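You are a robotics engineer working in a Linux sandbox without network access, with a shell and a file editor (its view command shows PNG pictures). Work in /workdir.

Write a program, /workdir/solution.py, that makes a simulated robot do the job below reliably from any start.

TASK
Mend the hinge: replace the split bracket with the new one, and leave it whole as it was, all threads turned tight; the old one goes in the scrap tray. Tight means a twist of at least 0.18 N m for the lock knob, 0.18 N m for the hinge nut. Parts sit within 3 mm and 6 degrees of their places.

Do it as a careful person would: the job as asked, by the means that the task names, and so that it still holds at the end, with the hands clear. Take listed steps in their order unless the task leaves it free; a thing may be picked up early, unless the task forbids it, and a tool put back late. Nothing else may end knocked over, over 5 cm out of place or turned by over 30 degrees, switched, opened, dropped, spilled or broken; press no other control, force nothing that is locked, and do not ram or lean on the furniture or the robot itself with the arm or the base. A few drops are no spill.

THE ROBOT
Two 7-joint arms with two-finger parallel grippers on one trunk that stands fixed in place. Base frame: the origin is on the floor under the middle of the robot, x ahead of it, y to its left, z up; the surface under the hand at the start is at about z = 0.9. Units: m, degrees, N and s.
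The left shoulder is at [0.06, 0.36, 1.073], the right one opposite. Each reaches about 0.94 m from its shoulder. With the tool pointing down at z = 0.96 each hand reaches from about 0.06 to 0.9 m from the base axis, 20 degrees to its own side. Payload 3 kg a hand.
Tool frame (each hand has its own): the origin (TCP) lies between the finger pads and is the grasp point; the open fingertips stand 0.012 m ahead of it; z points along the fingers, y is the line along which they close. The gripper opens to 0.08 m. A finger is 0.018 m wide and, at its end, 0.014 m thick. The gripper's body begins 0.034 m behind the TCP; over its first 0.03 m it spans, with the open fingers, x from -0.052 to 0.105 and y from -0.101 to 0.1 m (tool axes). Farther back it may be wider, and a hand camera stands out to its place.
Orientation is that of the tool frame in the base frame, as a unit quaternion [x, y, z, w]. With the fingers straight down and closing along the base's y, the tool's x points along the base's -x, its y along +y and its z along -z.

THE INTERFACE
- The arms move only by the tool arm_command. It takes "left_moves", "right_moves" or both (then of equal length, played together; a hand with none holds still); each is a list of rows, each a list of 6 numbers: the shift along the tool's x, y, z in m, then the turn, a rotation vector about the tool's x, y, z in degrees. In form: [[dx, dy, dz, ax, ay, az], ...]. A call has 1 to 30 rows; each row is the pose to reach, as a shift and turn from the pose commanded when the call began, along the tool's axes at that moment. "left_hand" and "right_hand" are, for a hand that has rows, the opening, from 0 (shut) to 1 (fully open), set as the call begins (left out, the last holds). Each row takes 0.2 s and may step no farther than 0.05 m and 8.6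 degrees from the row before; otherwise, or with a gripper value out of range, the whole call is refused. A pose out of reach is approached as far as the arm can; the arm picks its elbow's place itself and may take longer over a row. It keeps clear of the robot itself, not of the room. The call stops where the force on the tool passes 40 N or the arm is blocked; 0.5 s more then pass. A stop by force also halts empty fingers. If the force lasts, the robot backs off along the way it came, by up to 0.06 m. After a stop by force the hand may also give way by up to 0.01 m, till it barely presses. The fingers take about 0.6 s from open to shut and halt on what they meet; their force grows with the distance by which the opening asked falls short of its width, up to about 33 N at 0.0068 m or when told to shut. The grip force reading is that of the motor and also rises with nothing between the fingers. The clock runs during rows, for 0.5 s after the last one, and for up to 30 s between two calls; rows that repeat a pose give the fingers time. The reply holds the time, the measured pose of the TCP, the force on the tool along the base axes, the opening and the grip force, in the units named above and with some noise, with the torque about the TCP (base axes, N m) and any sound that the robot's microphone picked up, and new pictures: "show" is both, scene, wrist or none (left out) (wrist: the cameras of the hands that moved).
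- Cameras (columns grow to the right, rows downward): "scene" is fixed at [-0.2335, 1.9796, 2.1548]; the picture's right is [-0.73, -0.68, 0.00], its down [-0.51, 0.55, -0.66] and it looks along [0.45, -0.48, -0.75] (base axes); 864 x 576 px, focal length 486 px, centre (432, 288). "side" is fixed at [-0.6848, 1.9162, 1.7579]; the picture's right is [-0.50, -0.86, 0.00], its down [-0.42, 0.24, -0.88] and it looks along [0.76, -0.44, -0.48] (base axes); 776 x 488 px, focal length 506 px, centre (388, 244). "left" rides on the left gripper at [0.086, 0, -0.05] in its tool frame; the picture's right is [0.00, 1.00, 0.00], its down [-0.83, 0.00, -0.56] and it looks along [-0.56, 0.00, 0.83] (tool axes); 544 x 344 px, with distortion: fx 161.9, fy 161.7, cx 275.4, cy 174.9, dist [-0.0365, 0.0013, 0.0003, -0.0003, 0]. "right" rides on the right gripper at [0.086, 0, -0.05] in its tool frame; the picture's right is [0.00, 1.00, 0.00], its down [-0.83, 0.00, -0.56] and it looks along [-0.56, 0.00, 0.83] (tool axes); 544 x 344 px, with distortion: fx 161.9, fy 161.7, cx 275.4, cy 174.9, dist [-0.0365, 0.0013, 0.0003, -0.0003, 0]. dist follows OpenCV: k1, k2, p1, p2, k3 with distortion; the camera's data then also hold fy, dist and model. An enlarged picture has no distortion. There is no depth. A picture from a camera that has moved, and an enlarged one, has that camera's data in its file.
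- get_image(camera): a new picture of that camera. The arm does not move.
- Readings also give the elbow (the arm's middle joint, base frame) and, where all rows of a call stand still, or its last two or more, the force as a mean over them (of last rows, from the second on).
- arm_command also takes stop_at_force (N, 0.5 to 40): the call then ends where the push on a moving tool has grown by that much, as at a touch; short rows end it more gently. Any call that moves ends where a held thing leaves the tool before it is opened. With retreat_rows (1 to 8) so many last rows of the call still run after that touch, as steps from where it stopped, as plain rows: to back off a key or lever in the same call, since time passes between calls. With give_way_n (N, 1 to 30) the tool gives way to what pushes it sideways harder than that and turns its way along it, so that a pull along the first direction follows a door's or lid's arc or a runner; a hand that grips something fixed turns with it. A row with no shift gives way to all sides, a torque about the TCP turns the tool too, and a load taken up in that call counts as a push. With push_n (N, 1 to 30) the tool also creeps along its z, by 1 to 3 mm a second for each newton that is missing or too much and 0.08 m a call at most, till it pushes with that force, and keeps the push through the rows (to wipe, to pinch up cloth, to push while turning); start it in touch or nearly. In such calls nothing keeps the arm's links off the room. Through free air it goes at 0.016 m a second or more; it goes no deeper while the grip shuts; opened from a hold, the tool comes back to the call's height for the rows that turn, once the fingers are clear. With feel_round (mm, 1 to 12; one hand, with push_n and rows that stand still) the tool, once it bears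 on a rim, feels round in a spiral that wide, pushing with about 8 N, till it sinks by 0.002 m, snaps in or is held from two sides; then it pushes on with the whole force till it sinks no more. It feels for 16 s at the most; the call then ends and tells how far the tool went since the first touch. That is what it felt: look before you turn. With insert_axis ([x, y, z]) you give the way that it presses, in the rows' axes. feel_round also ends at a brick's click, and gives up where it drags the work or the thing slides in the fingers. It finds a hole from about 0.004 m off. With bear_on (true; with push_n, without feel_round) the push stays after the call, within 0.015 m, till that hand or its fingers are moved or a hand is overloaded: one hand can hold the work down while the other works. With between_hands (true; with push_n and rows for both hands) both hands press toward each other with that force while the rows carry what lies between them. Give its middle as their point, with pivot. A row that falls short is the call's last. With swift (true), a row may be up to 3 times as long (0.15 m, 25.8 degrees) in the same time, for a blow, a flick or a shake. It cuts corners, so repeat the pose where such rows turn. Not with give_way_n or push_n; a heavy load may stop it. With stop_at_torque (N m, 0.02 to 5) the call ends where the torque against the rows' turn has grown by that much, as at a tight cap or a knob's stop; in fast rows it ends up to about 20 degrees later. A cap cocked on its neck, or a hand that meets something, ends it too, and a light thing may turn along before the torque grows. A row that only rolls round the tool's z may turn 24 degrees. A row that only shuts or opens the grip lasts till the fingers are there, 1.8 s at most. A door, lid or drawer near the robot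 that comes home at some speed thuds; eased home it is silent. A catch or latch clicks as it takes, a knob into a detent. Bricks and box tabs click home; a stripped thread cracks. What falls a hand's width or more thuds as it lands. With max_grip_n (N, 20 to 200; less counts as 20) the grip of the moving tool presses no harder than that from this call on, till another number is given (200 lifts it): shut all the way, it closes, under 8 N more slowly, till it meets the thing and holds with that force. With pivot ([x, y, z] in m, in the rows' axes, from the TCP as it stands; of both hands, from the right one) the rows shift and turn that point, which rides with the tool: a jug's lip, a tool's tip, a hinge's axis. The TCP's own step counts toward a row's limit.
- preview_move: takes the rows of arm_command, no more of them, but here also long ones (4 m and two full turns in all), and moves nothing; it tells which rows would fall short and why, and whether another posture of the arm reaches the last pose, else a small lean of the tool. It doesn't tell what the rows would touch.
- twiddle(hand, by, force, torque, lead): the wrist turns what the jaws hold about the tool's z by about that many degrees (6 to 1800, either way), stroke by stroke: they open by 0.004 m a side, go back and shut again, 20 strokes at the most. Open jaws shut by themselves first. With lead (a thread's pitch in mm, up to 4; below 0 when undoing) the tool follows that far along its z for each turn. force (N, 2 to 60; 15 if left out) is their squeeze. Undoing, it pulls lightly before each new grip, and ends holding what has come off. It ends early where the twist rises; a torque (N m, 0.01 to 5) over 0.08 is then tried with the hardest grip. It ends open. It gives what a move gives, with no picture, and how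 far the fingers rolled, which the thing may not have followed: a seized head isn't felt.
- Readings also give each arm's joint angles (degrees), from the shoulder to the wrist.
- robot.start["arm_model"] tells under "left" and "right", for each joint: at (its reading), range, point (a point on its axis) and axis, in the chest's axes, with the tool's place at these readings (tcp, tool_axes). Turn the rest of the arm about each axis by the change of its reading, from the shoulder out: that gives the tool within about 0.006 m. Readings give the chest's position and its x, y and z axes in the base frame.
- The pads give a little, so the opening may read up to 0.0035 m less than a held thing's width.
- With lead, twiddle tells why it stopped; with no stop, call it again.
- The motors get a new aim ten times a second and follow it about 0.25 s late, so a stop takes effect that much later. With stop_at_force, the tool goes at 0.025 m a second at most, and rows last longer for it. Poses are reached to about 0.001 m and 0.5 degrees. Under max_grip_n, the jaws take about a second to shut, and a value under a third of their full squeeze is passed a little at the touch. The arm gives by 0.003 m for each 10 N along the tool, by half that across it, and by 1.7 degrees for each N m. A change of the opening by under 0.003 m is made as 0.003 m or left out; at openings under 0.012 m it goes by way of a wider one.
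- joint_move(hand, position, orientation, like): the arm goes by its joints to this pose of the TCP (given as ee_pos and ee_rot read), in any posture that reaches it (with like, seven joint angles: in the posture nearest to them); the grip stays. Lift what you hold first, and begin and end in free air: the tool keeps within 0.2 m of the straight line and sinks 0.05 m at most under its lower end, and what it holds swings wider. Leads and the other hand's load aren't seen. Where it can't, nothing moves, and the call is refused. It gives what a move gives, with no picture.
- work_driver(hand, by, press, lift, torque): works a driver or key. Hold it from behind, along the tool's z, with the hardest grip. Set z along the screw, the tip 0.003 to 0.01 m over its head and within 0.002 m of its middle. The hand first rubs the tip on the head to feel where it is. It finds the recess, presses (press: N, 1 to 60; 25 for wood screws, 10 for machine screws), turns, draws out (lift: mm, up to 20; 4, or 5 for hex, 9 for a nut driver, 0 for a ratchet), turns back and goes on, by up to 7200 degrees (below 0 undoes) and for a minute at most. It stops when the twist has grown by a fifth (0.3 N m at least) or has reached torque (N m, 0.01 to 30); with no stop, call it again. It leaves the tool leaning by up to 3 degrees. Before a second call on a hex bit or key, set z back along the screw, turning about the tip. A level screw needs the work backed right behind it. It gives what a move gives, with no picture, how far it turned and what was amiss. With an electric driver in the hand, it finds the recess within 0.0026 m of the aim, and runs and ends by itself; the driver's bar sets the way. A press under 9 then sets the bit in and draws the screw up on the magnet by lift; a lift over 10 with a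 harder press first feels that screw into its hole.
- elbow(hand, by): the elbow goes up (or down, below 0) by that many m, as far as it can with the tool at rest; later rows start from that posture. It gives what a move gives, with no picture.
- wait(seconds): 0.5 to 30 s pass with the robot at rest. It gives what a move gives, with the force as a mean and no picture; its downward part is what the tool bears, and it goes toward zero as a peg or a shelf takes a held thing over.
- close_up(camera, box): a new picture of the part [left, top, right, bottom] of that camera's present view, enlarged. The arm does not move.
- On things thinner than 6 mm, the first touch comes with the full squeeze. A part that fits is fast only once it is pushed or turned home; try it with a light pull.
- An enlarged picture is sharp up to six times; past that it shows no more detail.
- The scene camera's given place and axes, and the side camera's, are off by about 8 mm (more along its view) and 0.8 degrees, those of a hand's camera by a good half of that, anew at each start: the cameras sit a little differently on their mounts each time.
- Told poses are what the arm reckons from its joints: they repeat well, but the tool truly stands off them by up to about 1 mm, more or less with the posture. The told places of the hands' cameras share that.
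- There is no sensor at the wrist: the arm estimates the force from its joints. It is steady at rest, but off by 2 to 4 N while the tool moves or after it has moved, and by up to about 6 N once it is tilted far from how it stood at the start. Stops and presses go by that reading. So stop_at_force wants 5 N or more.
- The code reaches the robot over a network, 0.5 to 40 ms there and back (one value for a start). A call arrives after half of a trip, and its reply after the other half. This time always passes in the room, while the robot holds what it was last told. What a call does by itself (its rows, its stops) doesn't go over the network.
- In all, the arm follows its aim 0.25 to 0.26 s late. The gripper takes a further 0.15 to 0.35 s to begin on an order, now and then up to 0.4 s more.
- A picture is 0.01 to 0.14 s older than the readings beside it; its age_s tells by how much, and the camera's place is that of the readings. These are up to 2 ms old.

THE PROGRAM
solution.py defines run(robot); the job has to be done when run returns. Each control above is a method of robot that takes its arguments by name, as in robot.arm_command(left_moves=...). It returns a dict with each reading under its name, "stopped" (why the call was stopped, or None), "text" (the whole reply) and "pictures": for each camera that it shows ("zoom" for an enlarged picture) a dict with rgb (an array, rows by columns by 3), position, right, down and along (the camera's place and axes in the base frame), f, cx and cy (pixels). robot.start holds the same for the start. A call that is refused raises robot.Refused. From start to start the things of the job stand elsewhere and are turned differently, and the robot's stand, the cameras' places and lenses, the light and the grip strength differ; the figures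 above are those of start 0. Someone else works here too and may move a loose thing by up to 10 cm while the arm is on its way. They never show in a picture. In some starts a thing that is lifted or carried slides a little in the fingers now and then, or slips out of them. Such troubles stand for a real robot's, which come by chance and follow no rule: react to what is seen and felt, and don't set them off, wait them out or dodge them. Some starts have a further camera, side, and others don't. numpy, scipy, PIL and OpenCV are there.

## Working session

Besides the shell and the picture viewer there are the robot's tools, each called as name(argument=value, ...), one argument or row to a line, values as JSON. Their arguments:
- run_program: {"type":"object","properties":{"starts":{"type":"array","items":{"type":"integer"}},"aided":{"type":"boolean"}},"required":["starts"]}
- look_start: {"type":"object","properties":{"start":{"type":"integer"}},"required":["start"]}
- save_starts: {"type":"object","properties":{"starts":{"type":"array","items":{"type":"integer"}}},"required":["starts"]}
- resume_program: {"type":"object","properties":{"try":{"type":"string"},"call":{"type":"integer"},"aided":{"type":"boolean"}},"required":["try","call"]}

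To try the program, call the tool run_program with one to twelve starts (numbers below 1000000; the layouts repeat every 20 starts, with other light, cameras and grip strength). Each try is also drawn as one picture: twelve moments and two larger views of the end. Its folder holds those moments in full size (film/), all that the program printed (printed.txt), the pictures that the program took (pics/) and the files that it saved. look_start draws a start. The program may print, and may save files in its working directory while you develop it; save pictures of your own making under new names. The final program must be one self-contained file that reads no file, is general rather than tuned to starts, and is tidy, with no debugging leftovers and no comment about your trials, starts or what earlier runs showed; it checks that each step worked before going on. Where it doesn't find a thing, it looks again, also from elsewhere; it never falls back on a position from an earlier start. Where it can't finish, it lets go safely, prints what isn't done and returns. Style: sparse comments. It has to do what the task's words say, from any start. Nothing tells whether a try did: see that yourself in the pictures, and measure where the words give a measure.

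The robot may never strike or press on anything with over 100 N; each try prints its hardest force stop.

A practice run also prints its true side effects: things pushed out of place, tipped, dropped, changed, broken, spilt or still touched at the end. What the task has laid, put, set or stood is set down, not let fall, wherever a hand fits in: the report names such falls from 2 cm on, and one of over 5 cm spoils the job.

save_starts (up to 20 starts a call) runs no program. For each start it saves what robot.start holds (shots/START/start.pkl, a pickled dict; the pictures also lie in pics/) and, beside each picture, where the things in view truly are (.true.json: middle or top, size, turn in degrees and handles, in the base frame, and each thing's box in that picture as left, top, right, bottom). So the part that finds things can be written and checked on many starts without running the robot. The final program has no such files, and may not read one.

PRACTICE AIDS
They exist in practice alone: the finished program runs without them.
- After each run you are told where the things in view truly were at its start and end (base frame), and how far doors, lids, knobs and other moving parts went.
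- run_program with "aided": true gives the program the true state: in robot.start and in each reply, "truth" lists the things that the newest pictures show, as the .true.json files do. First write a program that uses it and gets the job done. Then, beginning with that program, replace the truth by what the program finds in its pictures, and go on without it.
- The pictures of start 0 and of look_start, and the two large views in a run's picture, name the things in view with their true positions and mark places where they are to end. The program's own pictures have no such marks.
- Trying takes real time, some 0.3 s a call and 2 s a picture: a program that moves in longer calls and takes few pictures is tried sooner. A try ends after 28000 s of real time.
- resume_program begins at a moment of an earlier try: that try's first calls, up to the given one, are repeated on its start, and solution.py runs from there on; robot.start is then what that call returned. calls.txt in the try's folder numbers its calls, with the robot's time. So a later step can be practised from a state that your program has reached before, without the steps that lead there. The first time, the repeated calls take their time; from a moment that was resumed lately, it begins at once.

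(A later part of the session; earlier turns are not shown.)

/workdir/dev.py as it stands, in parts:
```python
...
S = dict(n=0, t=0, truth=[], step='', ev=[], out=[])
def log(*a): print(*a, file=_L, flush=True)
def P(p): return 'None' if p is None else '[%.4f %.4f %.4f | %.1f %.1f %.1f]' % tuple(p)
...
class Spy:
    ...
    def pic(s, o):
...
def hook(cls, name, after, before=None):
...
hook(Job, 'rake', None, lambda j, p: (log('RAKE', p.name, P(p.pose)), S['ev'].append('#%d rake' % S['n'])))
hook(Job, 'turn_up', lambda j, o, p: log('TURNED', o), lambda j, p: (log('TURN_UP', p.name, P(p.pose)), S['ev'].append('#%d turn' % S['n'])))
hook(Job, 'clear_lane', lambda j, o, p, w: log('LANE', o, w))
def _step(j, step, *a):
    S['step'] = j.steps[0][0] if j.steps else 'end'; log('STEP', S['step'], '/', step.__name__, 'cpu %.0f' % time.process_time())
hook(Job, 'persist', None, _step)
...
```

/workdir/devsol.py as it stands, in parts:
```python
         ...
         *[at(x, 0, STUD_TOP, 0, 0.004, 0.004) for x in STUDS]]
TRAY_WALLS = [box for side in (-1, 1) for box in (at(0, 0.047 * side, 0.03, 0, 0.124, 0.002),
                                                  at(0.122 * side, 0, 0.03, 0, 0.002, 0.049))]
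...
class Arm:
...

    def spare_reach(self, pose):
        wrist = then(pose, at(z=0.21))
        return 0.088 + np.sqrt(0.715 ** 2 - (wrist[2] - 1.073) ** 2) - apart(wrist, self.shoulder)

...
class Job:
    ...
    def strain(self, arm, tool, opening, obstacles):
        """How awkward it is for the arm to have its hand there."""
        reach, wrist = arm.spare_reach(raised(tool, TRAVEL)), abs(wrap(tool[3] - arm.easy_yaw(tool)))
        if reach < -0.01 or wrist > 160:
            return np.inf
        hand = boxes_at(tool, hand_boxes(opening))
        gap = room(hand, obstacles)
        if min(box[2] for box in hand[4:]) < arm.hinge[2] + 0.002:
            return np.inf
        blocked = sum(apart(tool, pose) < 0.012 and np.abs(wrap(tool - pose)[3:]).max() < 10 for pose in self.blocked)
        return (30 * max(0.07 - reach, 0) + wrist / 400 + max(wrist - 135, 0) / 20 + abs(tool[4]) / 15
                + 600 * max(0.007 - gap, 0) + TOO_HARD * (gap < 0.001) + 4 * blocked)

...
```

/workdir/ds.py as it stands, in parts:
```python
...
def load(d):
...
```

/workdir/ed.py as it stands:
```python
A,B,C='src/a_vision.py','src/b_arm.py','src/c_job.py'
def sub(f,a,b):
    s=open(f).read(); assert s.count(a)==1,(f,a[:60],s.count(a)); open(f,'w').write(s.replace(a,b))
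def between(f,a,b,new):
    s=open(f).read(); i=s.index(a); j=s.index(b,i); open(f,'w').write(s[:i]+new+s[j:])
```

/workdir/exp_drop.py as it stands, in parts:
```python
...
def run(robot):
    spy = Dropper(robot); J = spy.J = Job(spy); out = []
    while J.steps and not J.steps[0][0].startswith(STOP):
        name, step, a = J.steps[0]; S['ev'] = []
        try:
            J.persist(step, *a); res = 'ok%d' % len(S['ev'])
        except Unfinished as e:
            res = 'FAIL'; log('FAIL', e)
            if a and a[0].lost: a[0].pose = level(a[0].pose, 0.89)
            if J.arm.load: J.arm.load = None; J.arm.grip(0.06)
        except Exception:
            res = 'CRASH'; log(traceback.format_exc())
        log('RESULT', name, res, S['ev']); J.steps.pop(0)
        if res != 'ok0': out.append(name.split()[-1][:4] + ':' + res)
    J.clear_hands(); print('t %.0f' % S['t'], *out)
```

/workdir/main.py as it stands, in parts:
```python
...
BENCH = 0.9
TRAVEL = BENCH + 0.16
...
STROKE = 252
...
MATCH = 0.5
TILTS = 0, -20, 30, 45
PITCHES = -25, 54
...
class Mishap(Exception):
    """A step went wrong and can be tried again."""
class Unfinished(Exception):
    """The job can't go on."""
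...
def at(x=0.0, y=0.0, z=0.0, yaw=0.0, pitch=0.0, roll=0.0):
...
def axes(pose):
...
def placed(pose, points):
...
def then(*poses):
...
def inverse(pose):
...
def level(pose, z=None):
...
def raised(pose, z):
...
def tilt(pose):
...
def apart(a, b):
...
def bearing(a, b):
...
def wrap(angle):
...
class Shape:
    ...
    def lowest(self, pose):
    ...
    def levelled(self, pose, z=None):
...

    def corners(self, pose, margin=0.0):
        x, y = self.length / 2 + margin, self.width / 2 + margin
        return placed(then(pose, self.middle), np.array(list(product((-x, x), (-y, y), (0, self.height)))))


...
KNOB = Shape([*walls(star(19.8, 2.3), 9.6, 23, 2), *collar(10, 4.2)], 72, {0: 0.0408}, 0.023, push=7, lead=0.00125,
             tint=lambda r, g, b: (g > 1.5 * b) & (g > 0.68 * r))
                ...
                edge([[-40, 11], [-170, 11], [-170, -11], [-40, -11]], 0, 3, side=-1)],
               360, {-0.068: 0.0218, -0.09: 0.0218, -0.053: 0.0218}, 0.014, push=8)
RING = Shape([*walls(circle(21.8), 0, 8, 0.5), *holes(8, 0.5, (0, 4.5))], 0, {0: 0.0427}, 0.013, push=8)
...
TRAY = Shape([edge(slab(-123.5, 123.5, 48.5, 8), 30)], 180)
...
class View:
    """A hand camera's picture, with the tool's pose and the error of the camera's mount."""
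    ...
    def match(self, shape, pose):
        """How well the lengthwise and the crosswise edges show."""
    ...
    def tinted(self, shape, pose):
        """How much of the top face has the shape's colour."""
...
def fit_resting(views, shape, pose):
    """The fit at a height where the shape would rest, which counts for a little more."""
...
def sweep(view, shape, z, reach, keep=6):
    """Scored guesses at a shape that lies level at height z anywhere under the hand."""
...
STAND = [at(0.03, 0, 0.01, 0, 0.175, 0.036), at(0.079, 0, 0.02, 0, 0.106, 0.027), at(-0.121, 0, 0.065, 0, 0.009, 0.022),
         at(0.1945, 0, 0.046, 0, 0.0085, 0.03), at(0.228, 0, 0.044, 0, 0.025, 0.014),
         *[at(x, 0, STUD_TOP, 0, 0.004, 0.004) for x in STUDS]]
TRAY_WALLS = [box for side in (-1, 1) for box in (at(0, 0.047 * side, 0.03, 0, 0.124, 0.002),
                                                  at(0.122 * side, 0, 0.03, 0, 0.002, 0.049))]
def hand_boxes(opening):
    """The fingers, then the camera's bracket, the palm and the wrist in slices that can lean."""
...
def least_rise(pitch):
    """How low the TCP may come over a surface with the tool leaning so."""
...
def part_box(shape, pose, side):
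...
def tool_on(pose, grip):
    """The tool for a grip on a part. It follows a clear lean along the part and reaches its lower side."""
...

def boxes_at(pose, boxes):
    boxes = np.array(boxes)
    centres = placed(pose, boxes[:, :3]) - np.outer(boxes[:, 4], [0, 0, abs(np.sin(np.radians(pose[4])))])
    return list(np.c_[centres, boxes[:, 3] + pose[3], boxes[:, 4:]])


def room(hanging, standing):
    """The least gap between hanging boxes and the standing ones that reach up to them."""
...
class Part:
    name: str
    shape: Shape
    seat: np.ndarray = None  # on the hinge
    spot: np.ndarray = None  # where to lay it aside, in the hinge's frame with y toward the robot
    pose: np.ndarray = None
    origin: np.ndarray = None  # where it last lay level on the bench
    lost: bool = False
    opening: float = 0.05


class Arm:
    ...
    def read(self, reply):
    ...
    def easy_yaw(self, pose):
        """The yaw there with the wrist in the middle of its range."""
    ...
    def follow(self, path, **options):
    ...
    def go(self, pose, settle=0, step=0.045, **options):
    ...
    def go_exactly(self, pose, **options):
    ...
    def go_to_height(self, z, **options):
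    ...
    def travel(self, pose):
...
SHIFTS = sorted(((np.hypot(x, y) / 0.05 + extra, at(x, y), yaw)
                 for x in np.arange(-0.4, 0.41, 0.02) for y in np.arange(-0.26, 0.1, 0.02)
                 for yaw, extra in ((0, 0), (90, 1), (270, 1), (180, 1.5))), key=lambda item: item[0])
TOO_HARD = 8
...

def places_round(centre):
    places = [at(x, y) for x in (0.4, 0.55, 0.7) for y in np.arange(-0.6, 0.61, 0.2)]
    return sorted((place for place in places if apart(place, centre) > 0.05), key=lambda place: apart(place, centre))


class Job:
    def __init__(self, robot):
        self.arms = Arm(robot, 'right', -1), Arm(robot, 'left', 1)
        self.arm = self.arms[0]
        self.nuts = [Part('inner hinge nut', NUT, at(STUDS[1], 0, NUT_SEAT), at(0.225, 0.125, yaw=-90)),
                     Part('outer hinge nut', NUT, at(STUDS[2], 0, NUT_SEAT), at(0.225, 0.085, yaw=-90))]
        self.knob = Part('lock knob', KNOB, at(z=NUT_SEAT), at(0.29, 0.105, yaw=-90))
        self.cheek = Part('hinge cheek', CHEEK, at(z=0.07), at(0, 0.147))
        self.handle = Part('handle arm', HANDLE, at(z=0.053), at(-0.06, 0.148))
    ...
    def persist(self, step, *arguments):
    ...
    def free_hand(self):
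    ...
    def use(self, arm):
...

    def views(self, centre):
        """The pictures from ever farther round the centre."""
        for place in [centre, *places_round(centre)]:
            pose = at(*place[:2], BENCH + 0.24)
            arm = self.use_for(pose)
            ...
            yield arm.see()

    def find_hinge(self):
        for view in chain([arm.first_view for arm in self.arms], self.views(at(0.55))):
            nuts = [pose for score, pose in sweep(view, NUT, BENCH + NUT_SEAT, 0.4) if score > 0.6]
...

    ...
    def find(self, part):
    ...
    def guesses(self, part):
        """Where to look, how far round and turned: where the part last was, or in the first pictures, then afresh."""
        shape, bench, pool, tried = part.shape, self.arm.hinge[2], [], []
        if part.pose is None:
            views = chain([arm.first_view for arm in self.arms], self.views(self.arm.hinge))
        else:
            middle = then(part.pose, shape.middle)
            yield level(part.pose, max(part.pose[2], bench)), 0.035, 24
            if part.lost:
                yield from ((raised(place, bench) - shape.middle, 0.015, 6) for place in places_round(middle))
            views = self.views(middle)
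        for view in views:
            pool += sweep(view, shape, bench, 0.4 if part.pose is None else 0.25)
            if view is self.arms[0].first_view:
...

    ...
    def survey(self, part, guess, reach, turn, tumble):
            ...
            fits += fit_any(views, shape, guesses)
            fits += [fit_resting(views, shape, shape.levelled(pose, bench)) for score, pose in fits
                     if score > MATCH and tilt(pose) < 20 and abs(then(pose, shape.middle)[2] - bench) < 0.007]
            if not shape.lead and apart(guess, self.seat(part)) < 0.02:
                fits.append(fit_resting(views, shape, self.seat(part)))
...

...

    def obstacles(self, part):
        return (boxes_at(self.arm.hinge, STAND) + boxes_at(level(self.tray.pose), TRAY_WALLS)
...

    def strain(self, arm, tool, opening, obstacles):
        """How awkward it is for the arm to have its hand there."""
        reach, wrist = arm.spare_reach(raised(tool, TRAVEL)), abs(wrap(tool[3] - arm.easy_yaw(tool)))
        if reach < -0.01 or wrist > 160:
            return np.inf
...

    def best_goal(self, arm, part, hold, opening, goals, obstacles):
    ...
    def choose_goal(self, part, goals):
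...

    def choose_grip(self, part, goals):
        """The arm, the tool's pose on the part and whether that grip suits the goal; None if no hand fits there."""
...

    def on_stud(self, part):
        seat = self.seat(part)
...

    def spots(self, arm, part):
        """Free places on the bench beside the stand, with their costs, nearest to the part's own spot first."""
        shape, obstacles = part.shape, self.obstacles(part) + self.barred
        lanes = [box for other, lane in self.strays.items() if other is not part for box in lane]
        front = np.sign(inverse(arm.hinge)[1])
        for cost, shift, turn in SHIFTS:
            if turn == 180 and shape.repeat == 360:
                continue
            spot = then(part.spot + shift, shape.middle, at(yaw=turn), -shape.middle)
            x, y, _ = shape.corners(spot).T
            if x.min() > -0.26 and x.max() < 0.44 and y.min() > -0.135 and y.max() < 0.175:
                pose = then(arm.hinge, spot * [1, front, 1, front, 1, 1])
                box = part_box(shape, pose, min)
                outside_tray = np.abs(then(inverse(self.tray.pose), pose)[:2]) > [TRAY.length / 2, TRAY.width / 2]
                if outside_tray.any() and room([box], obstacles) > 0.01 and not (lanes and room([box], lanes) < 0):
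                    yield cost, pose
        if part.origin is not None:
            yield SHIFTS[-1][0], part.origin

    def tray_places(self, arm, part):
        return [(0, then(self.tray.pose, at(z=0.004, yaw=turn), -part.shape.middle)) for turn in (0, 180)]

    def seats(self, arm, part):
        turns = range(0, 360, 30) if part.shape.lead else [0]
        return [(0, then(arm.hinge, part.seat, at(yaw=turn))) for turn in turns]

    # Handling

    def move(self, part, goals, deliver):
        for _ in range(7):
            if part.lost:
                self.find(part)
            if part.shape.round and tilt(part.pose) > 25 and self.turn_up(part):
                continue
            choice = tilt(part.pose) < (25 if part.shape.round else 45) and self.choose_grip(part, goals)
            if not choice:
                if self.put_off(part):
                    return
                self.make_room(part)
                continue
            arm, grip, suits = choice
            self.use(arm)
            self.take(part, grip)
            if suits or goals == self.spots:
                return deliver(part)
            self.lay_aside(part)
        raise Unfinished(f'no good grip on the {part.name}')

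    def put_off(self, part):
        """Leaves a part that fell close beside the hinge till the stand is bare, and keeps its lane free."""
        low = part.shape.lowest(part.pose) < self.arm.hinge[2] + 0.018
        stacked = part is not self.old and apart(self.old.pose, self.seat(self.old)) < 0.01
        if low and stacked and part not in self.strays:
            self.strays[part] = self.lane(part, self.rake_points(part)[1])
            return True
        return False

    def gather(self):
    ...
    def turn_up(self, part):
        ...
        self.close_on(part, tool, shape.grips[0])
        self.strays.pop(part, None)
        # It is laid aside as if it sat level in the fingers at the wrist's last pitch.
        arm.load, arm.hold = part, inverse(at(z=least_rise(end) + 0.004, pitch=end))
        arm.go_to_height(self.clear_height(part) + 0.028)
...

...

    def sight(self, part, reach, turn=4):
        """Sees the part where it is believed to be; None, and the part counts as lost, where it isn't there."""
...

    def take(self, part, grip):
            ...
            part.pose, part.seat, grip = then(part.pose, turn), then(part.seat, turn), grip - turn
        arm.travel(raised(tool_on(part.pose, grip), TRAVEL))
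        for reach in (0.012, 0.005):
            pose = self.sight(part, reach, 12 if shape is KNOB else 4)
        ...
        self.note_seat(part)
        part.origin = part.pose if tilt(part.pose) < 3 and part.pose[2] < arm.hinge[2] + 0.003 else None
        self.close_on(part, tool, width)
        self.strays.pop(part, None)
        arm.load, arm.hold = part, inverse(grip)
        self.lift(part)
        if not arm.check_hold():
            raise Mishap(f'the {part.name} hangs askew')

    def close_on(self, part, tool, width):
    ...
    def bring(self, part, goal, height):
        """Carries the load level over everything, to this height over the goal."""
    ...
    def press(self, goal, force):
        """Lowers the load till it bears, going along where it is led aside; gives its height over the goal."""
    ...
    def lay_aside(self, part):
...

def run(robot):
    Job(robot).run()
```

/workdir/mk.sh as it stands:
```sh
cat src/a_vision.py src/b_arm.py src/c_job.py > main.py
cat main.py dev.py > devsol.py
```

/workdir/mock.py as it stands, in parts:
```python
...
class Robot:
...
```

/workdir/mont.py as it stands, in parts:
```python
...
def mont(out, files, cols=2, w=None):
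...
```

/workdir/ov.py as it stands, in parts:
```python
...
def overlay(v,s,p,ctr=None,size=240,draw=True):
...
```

```bash
cd /workdir && cat > e11.py <<'E'
from ed import *
sub(A,"TILTS = 0, -20, 30, 45","TILTS = 0, -12, -20, 15, 30, 45")
sub(A,"{-0.068: 0.0218, -0.09: 0.0218, -0.053: 0.0218}","dict.fromkeys((-0.068, -0.09, -0.053, -0.115, -0.14), 0.0218)")
sub(A,"""    def corners(self, pose, margin=0.0):""",'''    def flat_poses(self, pose, z):
        flat = self.levelled(pose, z)
        return [flat, then(flat, at(z=self.height, roll=180))] if self.lead else [flat]

    def corners(self, pose, margin=0.0):''')
sub(B,"    origin: np.ndarray = None  # where it last lay level on the bench\n","")
sub(C,"        part.origin = part.pose if tilt(part.pose) < 3 and part.pose[2] < arm.hinge[2] + 0.003 else None\n","")
sub(B,"""def boxes_at(pose, boxes):""",'''def tool_on_rim(shape, pose, yaw, pitch):
    """The tool for a grip across the rim of a round part that has tumbled."""
    rim = placed(pose, shape.edges[shape.edges[:, 9] == -1, :3]).mean(0)
    return at(*rim[:2], max(rim[2] + 0.003, shape.lowest(pose) + least_rise(pitch)), yaw, pitch)


def boxes_at(pose, boxes):''')
between(C,"def places_round(centre):","class Job:",'''def places_round(centre, hinge):
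    places = [then(hinge, at(x, y)) for x in np.arange(-0.48, 0.61, 0.18) for y in (-0.1, 0.1)]
    return sorted(places, key=lambda place: apart(place, centre))


''')
sub(C,'''    def views(self, centre):
        """The pictures from ever farther round the centre."""
        for place in [centre, *places_round(centre)]:''','''    def views(self, centre, hinge):
        """The pictures from ever farther round the centre."""
        for place in [centre, *places_round(centre, hinge)]:''')
sub(C,"self.views(at(0.55))","self.views(at(0.55), at(0.55, yaw=90))")
sub(C,"self.views(self.arm.hinge))","self.views(hinge, hinge))")
sub(C,"shape, bench, pool, tried = part.shape, self.arm.hinge[2], [], []","shape, hinge, pool, tried = part.shape, self.arm.hinge, [], []")
sub(C,"max(part.pose[2], bench)), 0.035","max(part.pose[2], hinge[2])), 0.035")
sub(C,"((raised(place, bench) - shape.middle, 0.015, 6) for place in places_round(middle))","((then(place, -shape.middle), 0.015, 6) for place in places_round(middle, hinge))")
sub(C,"views = self.views(middle)","views = self.views(middle, hinge)")
sub(C,"sweep(view, shape, bench, 0.4","sweep(view, shape, hinge[2], 0.4")
between(C,"            fits += [fit_resting(views, shape, shape.levelled","            if not shape.lead and apart",'''            low = [pose for _, pose in sorted(fits, key=lambda item: -item[0])
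                   if abs(tilt(pose) - 90) > 70 and abs(shape.lowest(pose) - bench) < 0.012]
            fits += [fit_resting(views, shape, flat) for pose in low[:4] for flat in shape.flat_poses(pose, bench)]
''')
between(C,"    def obstacles(self, part):","    def strain(",'''    def obstacles(self, *ignored):
        return (boxes_at(self.arm.hinge, STAND) + boxes_at(level(self.tray.pose), TRAY_WALLS)
                + [part_box(part.shape, part.pose, max) for part in self.parts if part not in ignored])

''')
sub(C,"if reach < -0.01 or wrist > 160:","if reach < -0.01 or wrist > 160 or apart(then(tool, at(z=0.21)), arm.shoulder) < 0.2:")
between(C,"    def choose_grip(self","    def on_stud(",'''    def grips(self, arm, part):
        """The ways to take the part: cost, tool and the grip in the part's frame, which is None if it has tumbled."""
        shape, lean = part.shape, tilt(part.pose)
        if shape.round and lean > 25:
            heading = bearing(at(), axes(part.pose)[:, 2])
            for pitch, turn in product(TILTS, range(0, 360, 15 if lean > 165 else 180)):
                yield 0, tool_on_rim(shape, part.pose, heading + turn, pitch), None
        elif lean < 45:
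            step, on_stud = np.gcd(shape.repeat, 180) if shape.repeat else 15, self.on_stud(part)
            for pitch, (rank, along), turn in product(TILTS, enumerate(shape.grips), range(0, 360, step)):
                grip = at(along, 0, shape.rise, turn, pitch)
                tool = tool_on(part.pose, grip)
                stroke_fits = abs(wrap(tool[3] - arm.easy_yaw(tool) + STROKE / 2)) < step / 2 + 0.1
                if not on_stud or stroke_fits and not pitch:
                    yield 0.5 * rank, tool, grip

    def choose_grip(self, part, goals, obstacles):
        """The arm, its tool, the grip and whether that suits the goal; None if no hand fits round the part."""
        shape, best = part.shape, (np.inf, None)
        for arm in self.arms:
            places = list(islice(goals(arm, part), 12))
            for rank, tool, grip in self.grips(arm, part):
                along, _, _, turn, pitch, _ = at() if grip is None else grip
                opening = shape.grips[along] + 0.012
                here, there = self.strain(arm, tool, opening, obstacles), TOO_HARD
                hole_hidden = along < -0.04 and turn == 0 and goals == self.seats
                cost = here + rank + 0.6 * (arm is not self.arm) + 2.5 * hole_hidden
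                if here < TOO_HARD and cost < best[0]:
                    if grip is not None:
                        hold = inverse(grip - at(yaw=turn * (shape.lead > 0)))
                        there = min(self.best_goal(arm, part, hold, opening, places, obstacles)[0], TOO_HARD)
                        there += TOO_HARD * (pitch != 0 or along < -0.1)
                    best = min(best, (cost + there, (arm, tool, grip, there < TOO_HARD)), key=lambda item: item[0])
        return best[1]

''')
between(C,"    def spots(self","    def tray_places(",'''    def spots(self, arm, part):
        """Free places on the bench beside the stand, with their costs, nearest to the part's own spot first."""
        shape, obstacles, in_lanes = part.shape, self.obstacles(part) + self.barred, []
        lanes = [box for other, lane in self.strays.items() if other is not part for box in lane]
        front = np.sign(inverse(arm.hinge)[1])
        for cost, shift, turn in SHIFTS:
            if turn == 180 and shape.repeat == 360:
                continue
            spot = then(part.spot + shift, shape.middle, at(yaw=turn), -shape.middle)
            x, y, _ = shape.corners(spot).T
            if x.min() > -0.26 and x.max() < 0.44 and y.min() > -0.135 and y.max() < 0.175:
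                pose = then(arm.hinge, spot * [1, front, 1, front, 1, 1])
                outside_tray = np.abs(then(inverse(self.tray.pose), pose)[:2]) > [TRAY.length / 2, TRAY.width / 2]
                if not outside_tray.any() or room([part_box(shape, pose, min)], obstacles) < 0.01:
                    continue
                if lanes and room(lanes, [part_box(shape, pose, max)]) < 0.008:
                    in_lanes.append((cost + 2 * TOO_HARD, pose))
                else:
                    yield cost, pose
        yield from in_lanes

    def wide_spots(self, arm, part):
        """The spots with room for the hand to lean both ways."""
        obstacles = self.obstacles(part)
        for cost, spot in self.spots(arm, part):
            tools = (then(spot, at(x, 0, least_rise(pitch), 0, pitch)) for pitch in PITCHES for x in (-0.015, 0.015))
            if all(self.strain(arm, tool, part.opening, obstacles) < TOO_HARD for tool in tools):
                yield cost, spot

''')
between(C,"    def move(self, part","    def sight(self",'''    def move(self, part, goals, deliver):
        for _ in range(12):
            if part.lost:
                self.find(part)
            choice = self.choose_grip(part, goals, self.obstacles(part))
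            if not choice:
                if self.put_off(part):
                    return
                self.make_room(part)
                continue
            arm, tool, grip, suits = choice
            self.approach(arm, tool)
            if grip is None:
                self.turn_up(part, tool)
                continue
            self.take(part, grip)
            if suits or goals == self.spots:
                return deliver(part)
            self.lay_aside(part)
        raise Unfinished(f'no good grip on the {part.name}')

    def approach(self, arm, tool):
        """Travels over the tool's pose, which counts as blocked where the arm doesn't get there."""
        self.use(arm)
        self.blocked.append(tool)
        arm.travel(raised(tool, TRAVEL))
        self.blocked.pop()

''')
sub(C,"        arm.travel(raised(tool_on(part.pose, grip), TRAVEL))\n","")
sub(C,"""

def run(robot):""",'''
    # After a fall

    def put_off(self, part):
        """Leaves a part that fell close beside the hinge till the stand is bare, and keeps the way to it free."""
        low = part.shape.lowest(part.pose) < self.arm.hinge[2] + 0.018
        stacked = part is not self.old and apart(self.old.pose, self.seat(self.old)) < 0.01
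        if low and stacked and part not in self.strays:
            self.strays[part] = self.lane(part, self.obstacles(*self.parts))
            return True
        return False

    def gather(self):
        while self.strays:
            part = max(self.strays, key=lambda part: part_box(part.shape, part.pose, max)[2])
            part.lost = True
            self.move(part, self.spots, self.lay_aside)

    def lane(self, part, obstacles):
        """The hanging boxes that the hand and the part need to get the part out from among these obstacles."""
        choice = self.choose_grip(part, self.spots, obstacles)
        if choice:
            return boxes_at(choice[1], hand_boxes(max(part.shape.grips.values()) + 0.012))
        *_, tool, way = self.choose_rake(part, obstacles)
        return [box + way * share for share in (0, 0.5, 1)
                for box in (part_box(part.shape, part.pose, min), *boxes_at(tool, hand_boxes(0)))]

    def make_room(self, part):
        """Takes one step toward a part that no hand fits round: moves what is in the way, or else the part."""
        seat = self.seat(part)
        if apart(part.pose, seat) < 0.008 and part.shape.lowest(part.pose) > seat[2] - 0.008:
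            self.gather()
            self.blocked.clear()
            part.lost = True
            return
        loose = [other for other in self.parts if other is not part and not other.lost
                 and other.shape.lowest(other.pose) < BENCH + 0.003]
        lane = self.strays[part] = self.lane(part, self.obstacles(part, *loose))
        for other in loose:
            in_way = room(lane, [part_box(other.shape, other.pose, max)]) < 0.004
            if in_way and self.choose_grip(other, self.spots, self.obstacles(other)):
                part.lost = True
                return self.move(other, self.spots, self.lay_aside)
        self.rake(part)

    def choose_rake(self, part, obstacles):
        """The cost, arm, tool and way to drag the part clear of the stand, or to topple it off its side."""
        shape, hinge, lean = part.shape, self.arm.hinge, tilt(part.pose)
        middle = at(*shape.corners(part.pose).mean(0))
        across = then(inverse(hinge), middle)[1]
        short = (0.095 if shape.round else 0.122) - abs(across)
        ahead = axes(hinge)[:, 1] * np.sign(across * short)
        way = at(*ahead * max(abs(short), 0.03 if lean > 45 else 0.015))
        if lean > 45:
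            rim = placed(part.pose, shape.edges[:, :3])
            points = [rim[np.argmax(rim @ (0.5 * ahead + [0, 0, 1]) - 0.05 * np.abs(shape.edges[:, 0] - shape.middle[0]))]
                      - 0.005 * ahead]
        else:
            pose = then(part.pose, at(yaw=(hinge[3] - part.pose[3]) * shape.round))
            points = [placed(pose, np.array([x, side * (width / 2 - 0.007), shape.height]))
                      for x, width in shape.grips.items() for side in (-1, 0, 1)]
        options = []
        for arm, point, turn, pitch in product(self.arms, points, (0, 180), TILTS):
            corner = -np.sign(pitch) if pitch else np.cos(np.radians(turn)) * (lean > 45)
            tool = then(at(*point, bearing(at(), way) + turn, pitch), at(0.009 * corner, 0, 0.012))
            strain = max(self.strain(arm, tool + way * share, 0, obstacles) for share in (0, 0.5, 1))
            options.append((strain + 20 * apart(point, middle), arm, tool, way))
        return min(options, key=lambda item: item[0])

    def rake(self, part):
        """Presses the shut fingertips on the part and drags it."""
        cost, arm, tool, way = self.choose_rake(part, self.obstacles(part))
        if cost > 2 * TOO_HARD:
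            raise Unfinished(f'the {part.name} lies out of reach')
        self.approach(arm, tool)
        part.lost = True
        arm.go_exactly(tool + at(z=0.025), opening=0, step=0.02)
        if not any(arm.go(tool - at(z=0.006), stop_at_force=7) or arm.pose[2] < tool[2] + 0.008 for _ in range(3)):
            self.blocked.append(tool)
            raise Mishap(f'the fingers met something over the {part.name}')
        shares = np.r_[0, 0, 0, np.linspace(0, 1, min(int(np.linalg.norm(way) / 0.006) + 2, 26))]
        arm.follow([arm.aim + way * share for share in shares], push_n=11, stop_at_force=20)
        part.pose = part.pose + way
        arm.go_to_height(TRAVEL)
        arm.grip(0.05)

    def turn_up(self, part, tool):
        """Carries a round part that has tumbled to a wide spot, as it lies, and rolls it upright there."""
        arm, shape = self.arm, part.shape
        part.opening, part.lost = shape.grips[0] + 0.012, True
        arm.go_exactly(tool + at(z=0.045), opening=part.opening, step=0.02)
        self.close_on(part, tool, shape.grips[0])
        attitude = then(inverse(tool), part.pose)
        arm.load, arm.hold = part, then(inverse(tool), level(tool, shape.lowest(part.pose)))
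        arm.go_to_height(arm.aim[2] + 0.035)
        spot = self.choose_goal(part, self.wide_spots)
        self.bring(part, spot, spot[2] + 0.02)
        self.press(spot, 7)
        arm.load, part.pose = None, then(arm.aim, attitude)
        for _ in range(2):
            self.roll(part)
        arm.grip(part.opening)
        arm.go_to_height(TRAVEL)

    def roll(self, part):
        """Turns a round part toward upright by one stroke of the wrist; the fingers keep it from rolling off."""
        arm, shape, bench = self.arm, part.shape, self.arm.hinge[2]
        up = axes(part.pose)[:, 2] @ axes(level(arm.aim))
        lean = wrap(np.degrees(np.arctan2(up[0], up[2])) - 15) + 15
        if abs(lean) < 25:
            return
        start = np.clip(lean, *PITCHES)
        end = np.clip(start - lean, *PITCHES)
        arm.grip(shape.grips[0] + 0.007)
        arm.go(tool_on_rim(shape, part.pose + at(z=bench - shape.lowest(part.pose)), arm.aim[3], start))
        arm.grip(0)
        attitude = then(inverse(arm.aim), part.pose)
        arm.go(arm.aim + at(z=0.015))
        arm.go(arm.aim + at(z=0.005, pitch=end - start))
        spare = min(shape.lowest(then(arm.aim, attitude)), arm.aim[2] - least_rise(end)) - bench
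        arm.go(arm.aim - at(z=spare), step=0.01)
        part.pose = then(arm.aim, attitude)


def run(robot):''')
sub(C,"""        self.strays.pop(part, None)
        arm.load, arm.hold = part, inverse(grip)
""","""        arm.load, arm.hold = part, inverse(grip)
        self.strays.pop(part, None)
""")
s=open('dev.py').read()
s=s.replace("""hook(Job, 'turn_up', lambda j, o, p: log('TURNED', o), lambda j, p:""","""hook(Job, 'roll', lambda j, o, p: log('TURNED', P(p.pose), 'w %.4f' % j.arm.width))
hook(Job, 'put_off', lambda j, o, p: o and (log('LANE put off', p.name), S['ev'].append('off')))
hook(Job, 'turn_up', None, lambda j, p, t:""")
s=s.replace("hook(Job, 'clear_lane', lambda j, o, p, w: log('LANE', o, w))","hook(Job, 'make_room', None, lambda j, p: log('LANE room', p.name))")
open('dev.py','w').write(s)
E
python3 e11.py && sh mk.sh && cat > t.py <<'E'
import mock, main as m, numpy as np, sys, traceback, time
from mock import *
np.set_printoptions(precision=3,suppress=True,linewidth=200)
r=Robot(3,0); J=m.Job(r)
for name,step,a in J.steps[:7]: J.persist(step,*a)
H=J.arm.hinge; nut=J.nuts[0]
co=J.close_on; J.close_on=lambda p,t,w:(J.arm.go(t),J.arm.grip(0.025))
send=m.Arm.send
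roll=J.roll; J.roll=lambda p:(roll(p),print('  rolled',then(inverse(H),p.pose),m.tilt(p.pose).round(),p.shape.lowest(p.pose).round(4),J.arm.aim))
for pose in (at(.2,.11,.016,0,0,180),at(.05,.06,.016,0,0,180),at(.05,.09,.0128,80,90,0),at(.05,.06,.004,80,40,0)):
    nut.pose=then(H,pose); nut.lost=False; t0=time.time()
    c=J.choose_grip(nut,J.spots,J.obstacles(nut)); print(pose,c and (c[0].name,c[1]))
    try:
        if c: J.approach(*c[:2]); J.turn_up(nut,c[1])
        else: print(J.put_off(nut)); J.make_room(nut)
    except (m.Mishap,m.Unfinished) as e: print('mishap',e); J.free_hand()
    print('cpu %.0f'%(time.time()-t0))
J.close_on=co
for part,pose in ((J.spacer,at(.25,.11,.013,10,0,90)),(J.ring,at(-.03,.04,.01)),(J.handle,at(0,.1,.011,0,0,-90)),(J.handle,at(-.02,-.04,.01,-26,25,22))):
    part.pose=then(H,pose); part.lost=False; t0=time.time()
    c=J.choose_grip(part,J.spots,J.obstacles(part)); print(part.name,c and c[1:])
    try: 
        if not c: print(J.put_off(part)); J.make_room(part); print('room made')
    except (m.Mishap,m.Unfinished) as e: print('mishap',e); J.free_hand()
    print('cpu %.0f'%(time.time()-t0))
print(r.ev)
E
cat > t3.py <<'E'
from main import *
import main as m, ds
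np.set_printoptions(precision=3,suppress=True,linewidth=200)
D=ds.load('runs/014_start3'); E=[e for e in D if 321<e['n']<=326]; V=[View(ds.pic(e),e['tool'],e['mount']) for e in E]; z=E[0]['hinge'][2]
for p in KNOB.flat_poses(at(.331,.051,.891,51),z): print(fit_resting(V,KNOB,p),[v.tinted(KNOB,p) for v in V],[v.match(KNOB,p) for v in V])
from ov import overlay
from mont import mont
mont('v/a.png',[overlay(v,KNOB,p,size=260) for v in V],3,260)
E
export OMP_NUM_THREADS=1; python3 t3.py; timeout 550 python3 t.py
```

```text
(np.float64(0.7609241397537557), array([ 0.334,  0.052,  0.9  , 52.465, -0.   , -0.   ])) [np.float64(0.6044776119402985), np.float64(0.9402985074626866), np.float64(0.9552238805970149)] [array([0.625, 0.544]), array([0.874, 0.75 ]), array([0.927, 0.888])]
(np.float64(0.8517259714325475), array([  0.331,   0.052,   0.923,  50.685,  -0.   , 180.   ])) [np.float64(0.9253731343283582), np.float64(1.0), np.float64(0.9850746268656716)] [array([0.663, 0.82 ]), array([0.885, 0.909]), array([0.863, 0.886])]
[  0.2     0.11    0.016   0.      0.    180.   ] ('left', array([  0.345,   0.21 ,   0.914, 255.049,   0.   ,   0.   ]))
  rolled [   0.285   -0.123    0.016  144.545   71.474 -126.908] 101.0 0.9003 [  0.57    0.295   0.917   0.049 -25.      0.   ]
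  rolled [   0.285   -0.135    0.006 -106.119   21.213   -5.97 ] 22.0 0.9035 [  0.588   0.295   0.917   0.049 -25.      0.   ]
cpu 1
[  0.05    0.06    0.016   0.      0.    180.   ] ('left', array([  0.395,   0.06 ,   0.918, 180.049,  45.   ,   0.   ]))
  rolled [   0.285   -0.123    0.016 -180.       0.    -101.   ] 101.0 0.9003 [  0.57    0.295   0.917   0.049 -25.      0.   ]
  rolled [   0.285   -0.135    0.006 -180.      -0.     -22.   ] 22.0 0.9035 [  0.588   0.295   0.917   0.049 -25.      0.   ]
cpu 2
[ 0.05   0.09   0.013 80.    90.     0.   ] ('left', array([  0.354,   0.062,   0.916, 350.049,   0.   ,   0.   ]))
  rolled [ 0.285 -0.108  0.007 90.    11.     0.   ] 11.0 0.9059 [ 0.57   0.295  0.92   0.049 54.     0.   ]
  rolled [ 0.285 -0.108  0.007 90.    11.     0.   ] 11.0 0.9059 [ 0.57   0.295  0.92   0.049 54.     0.   ]
cpu 1
[ 0.05   0.06   0.004 80.    40.     0.   ] ('left', array([  0.388,   0.061,   0.917, 350.049, -20.   ,   0.   ]))
  rolled [ 0.425 -0.049  0.    90.    -0.     0.   ] 0.0 0.8998 [ 0.51   0.435  0.917  0.049 15.     0.   ]
  rolled [ 0.425 -0.049  0.    90.    -0.     0.   ] 0.0 0.8998 [ 0.51   0.435  0.917  0.049 15.     0.   ]
cpu 1
spacer block None
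True
room made
cpu 2
friction ring None
True
room made
cpu 1
handle arm None
True
room made
cpu 4
handle arm (array([   0.475,   -0.063,    0.947, -115.951,  -25.   ,    0.   ]), array([ -0.068,   0.   ,   0.014, 180.   ,   0.   ,   0.   ]), np.True_)
cpu 1
[]
```

View /workdir/v/a.png

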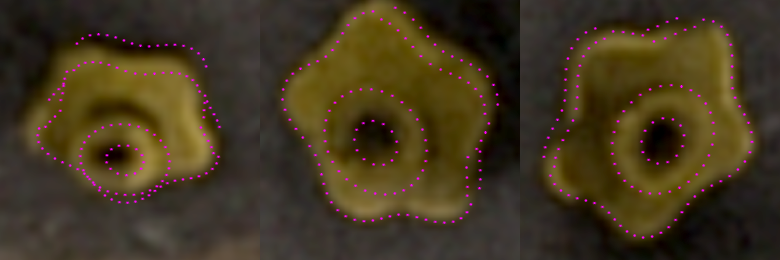

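```bash
cd /workdir && cat > e12.py <<'E'
from ed import *
sub(B,"TRAY_WALLS =","# The bench, and what may lie on it behind the free strip round the stand; y is toward the robot\nGROUND = [at(0, 0, 0.002, 0, 1, 1), at(0, -0.44, 0.04, 0, 1, 0.3)]\nTRAY_WALLS =")
sub(B,"    def spare_reach(self",'''    def on_bench(self, pose):
        """A pose given in the hinge's frame with y toward the robot."""
        front = np.sign(inverse(self.hinge)[1])
        return pose * [1, front, 1, front, 1, 1]

    def spare_reach(self''')
sub(B,'''    def on_bench(self, pose):
        """A pose given in the hinge's frame with y toward the robot."""
        front = np.sign(inverse(self.hinge)[1])
        return pose * [1, front, 1, front, 1, 1]
''','''    def facing(self, pose):
        """A pose or box in the hinge's frame, from one whose y is toward the robot."""
        front = np.sign(inverse(self.hinge)[1])
        return pose * np.array([1, front, 1, front, 1, 1])
''')
sub(C,"        front = np.sign(inverse(arm.hinge)[1])\n","")
sub(C,"then(arm.hinge, spot * [1, front, 1, front, 1, 1])","then(arm.hinge, arm.facing(spot))")
sub(C,"        if min(box[2] for box in hand[4:]) < arm.hinge[2] + 0.002:","        if room(hand[4:], boxes_at(arm.hinge, arm.facing(GROUND))) < 0:")
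sub(C,"""        arm.go(tool_on_rim(shape, part.pose + at(z=bench - shape.lowest(part.pose)), arm.aim[3], start))
""","""        part.pose[2] += bench - shape.lowest(part.pose)
        arm.go(tool_on_rim(shape, part.pose, arm.aim[3], start))
""")
s=open('exp_drop.py').read()
s=s.replace("            if J.arm.load:","            if a: J.strays.pop(a[0], None)\n            if J.arm.load:")
open('exp_drop.py','w').write(s)
E
python3 e12.py && sh mk.sh && export OMP_NUM_THREADS=1; (timeout 500 python3 mock.py 0 0 5 9 13 > t1.txt 2>&1 & timeout 550 python3 t.py | grep -v cpu | cut -c1-130 | head -12; wait); cat t1.txt; (cat devsol.py exp_drop.py; echo "SEED=2; WHEN=('take off','scrap'); STOP='fit'; GUESSES=5") > solution.py
```

```text
[  0.2     0.11    0.016   0.      0.    180.   ] ('left', array([  0.345,   0.21 ,   0.914, 255.049,   0.   ,   0.   ]))
  rolled [   0.389   -0.035    0.017 -125.455   71.474 -126.908] 101.0 0.9011 [  0.49    0.395   0.917  90.049 -25.      0.   ]
  rolled [  0.402  -0.035   0.006 -16.119  21.213  -5.97 ] 22.0 0.9034 [  0.49    0.41    0.917  90.049 -25.      0.   ]
[  0.05    0.06    0.016   0.      0.    180.   ] ('left', array([  0.395,   0.06 ,   0.918, 180.049,  45.   ,   0.   ]))
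  rolled [   0.389   -0.035    0.017  -90.       0.    -101.   ] 101.0 0.9011 [  0.49    0.395   0.917  90.049 -25.      0.   ]
  rolled [  0.402  -0.035   0.006 -90.     -0.    -22.   ] 22.0 0.9034 [  0.49    0.41    0.917  90.049 -25.      0.   ]
[ 0.05   0.09   0.013 80.    90.     0.   ] ('left', array([  0.354,   0.062,   0.916, 350.049,   0.   ,   0.   ]))
  rolled [   0.382   -0.035    0.008 -180.      11.       0.   ] 11.0 0.9066 [ 0.49   0.395  0.92  90.049 54.     0.   ]
  rolled [   0.382   -0.035    0.008 -180.      11.       0.   ] 11.0 0.9066 [ 0.49   0.395  0.92  90.049 54.     0.   ]
[ 0.05   0.06   0.004 80.    40.     0.   ] ('left', array([  0.388,   0.061,   0.917, 350.049, -20.   ,   0.   ]))
  rolled [   0.382   -0.035    0.002 -180.       0.      -0.   ] 0.0 0.9019 [ 0.49   0.395  0.916 90.049 15.     0.   ]
  rolled [   0.382   -0.035    0.002 -180.       0.      -0.   ] 0.0 0.9019 [ 0.49   0.395  0.916 90.049 15.     0.   ]
0 t 770 calls 434 pics 115 cpu 39 ok out:R inn:R loc:L hin:L' spa:L' han:L' fri:L' spl:R new:L' fri:L spa:L' han:L' hin:L' loc:L inn:L out:L []
5 t 825 calls 473 pics 123 cpu 39 ok out:R inn:R loc:R hin:R spa:R han:R fri:R spl:R new:R0.11' new:L' fri:R spa:R han:L' hin:L' loc:L inn:L out:L []
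9 t 740 calls 415 pics 112 cpu 33 ok out:R inn:R loc:L hin:L' spa:L' han:L' fri:L' spl:R new:L' fri:L spa:L' han:L' hin:L' loc:L inn:L out:L []
13 t 826 calls 469 pics 126 cpu 52 ok out:L inn:R loc:L hin:L' spa:R0.018 han:R fri:R spl:R new:L' fri:R spa:R0.018 han:R' han:L' hin:L' loc:L inn:L out:L ['RAKE handle arm']
```

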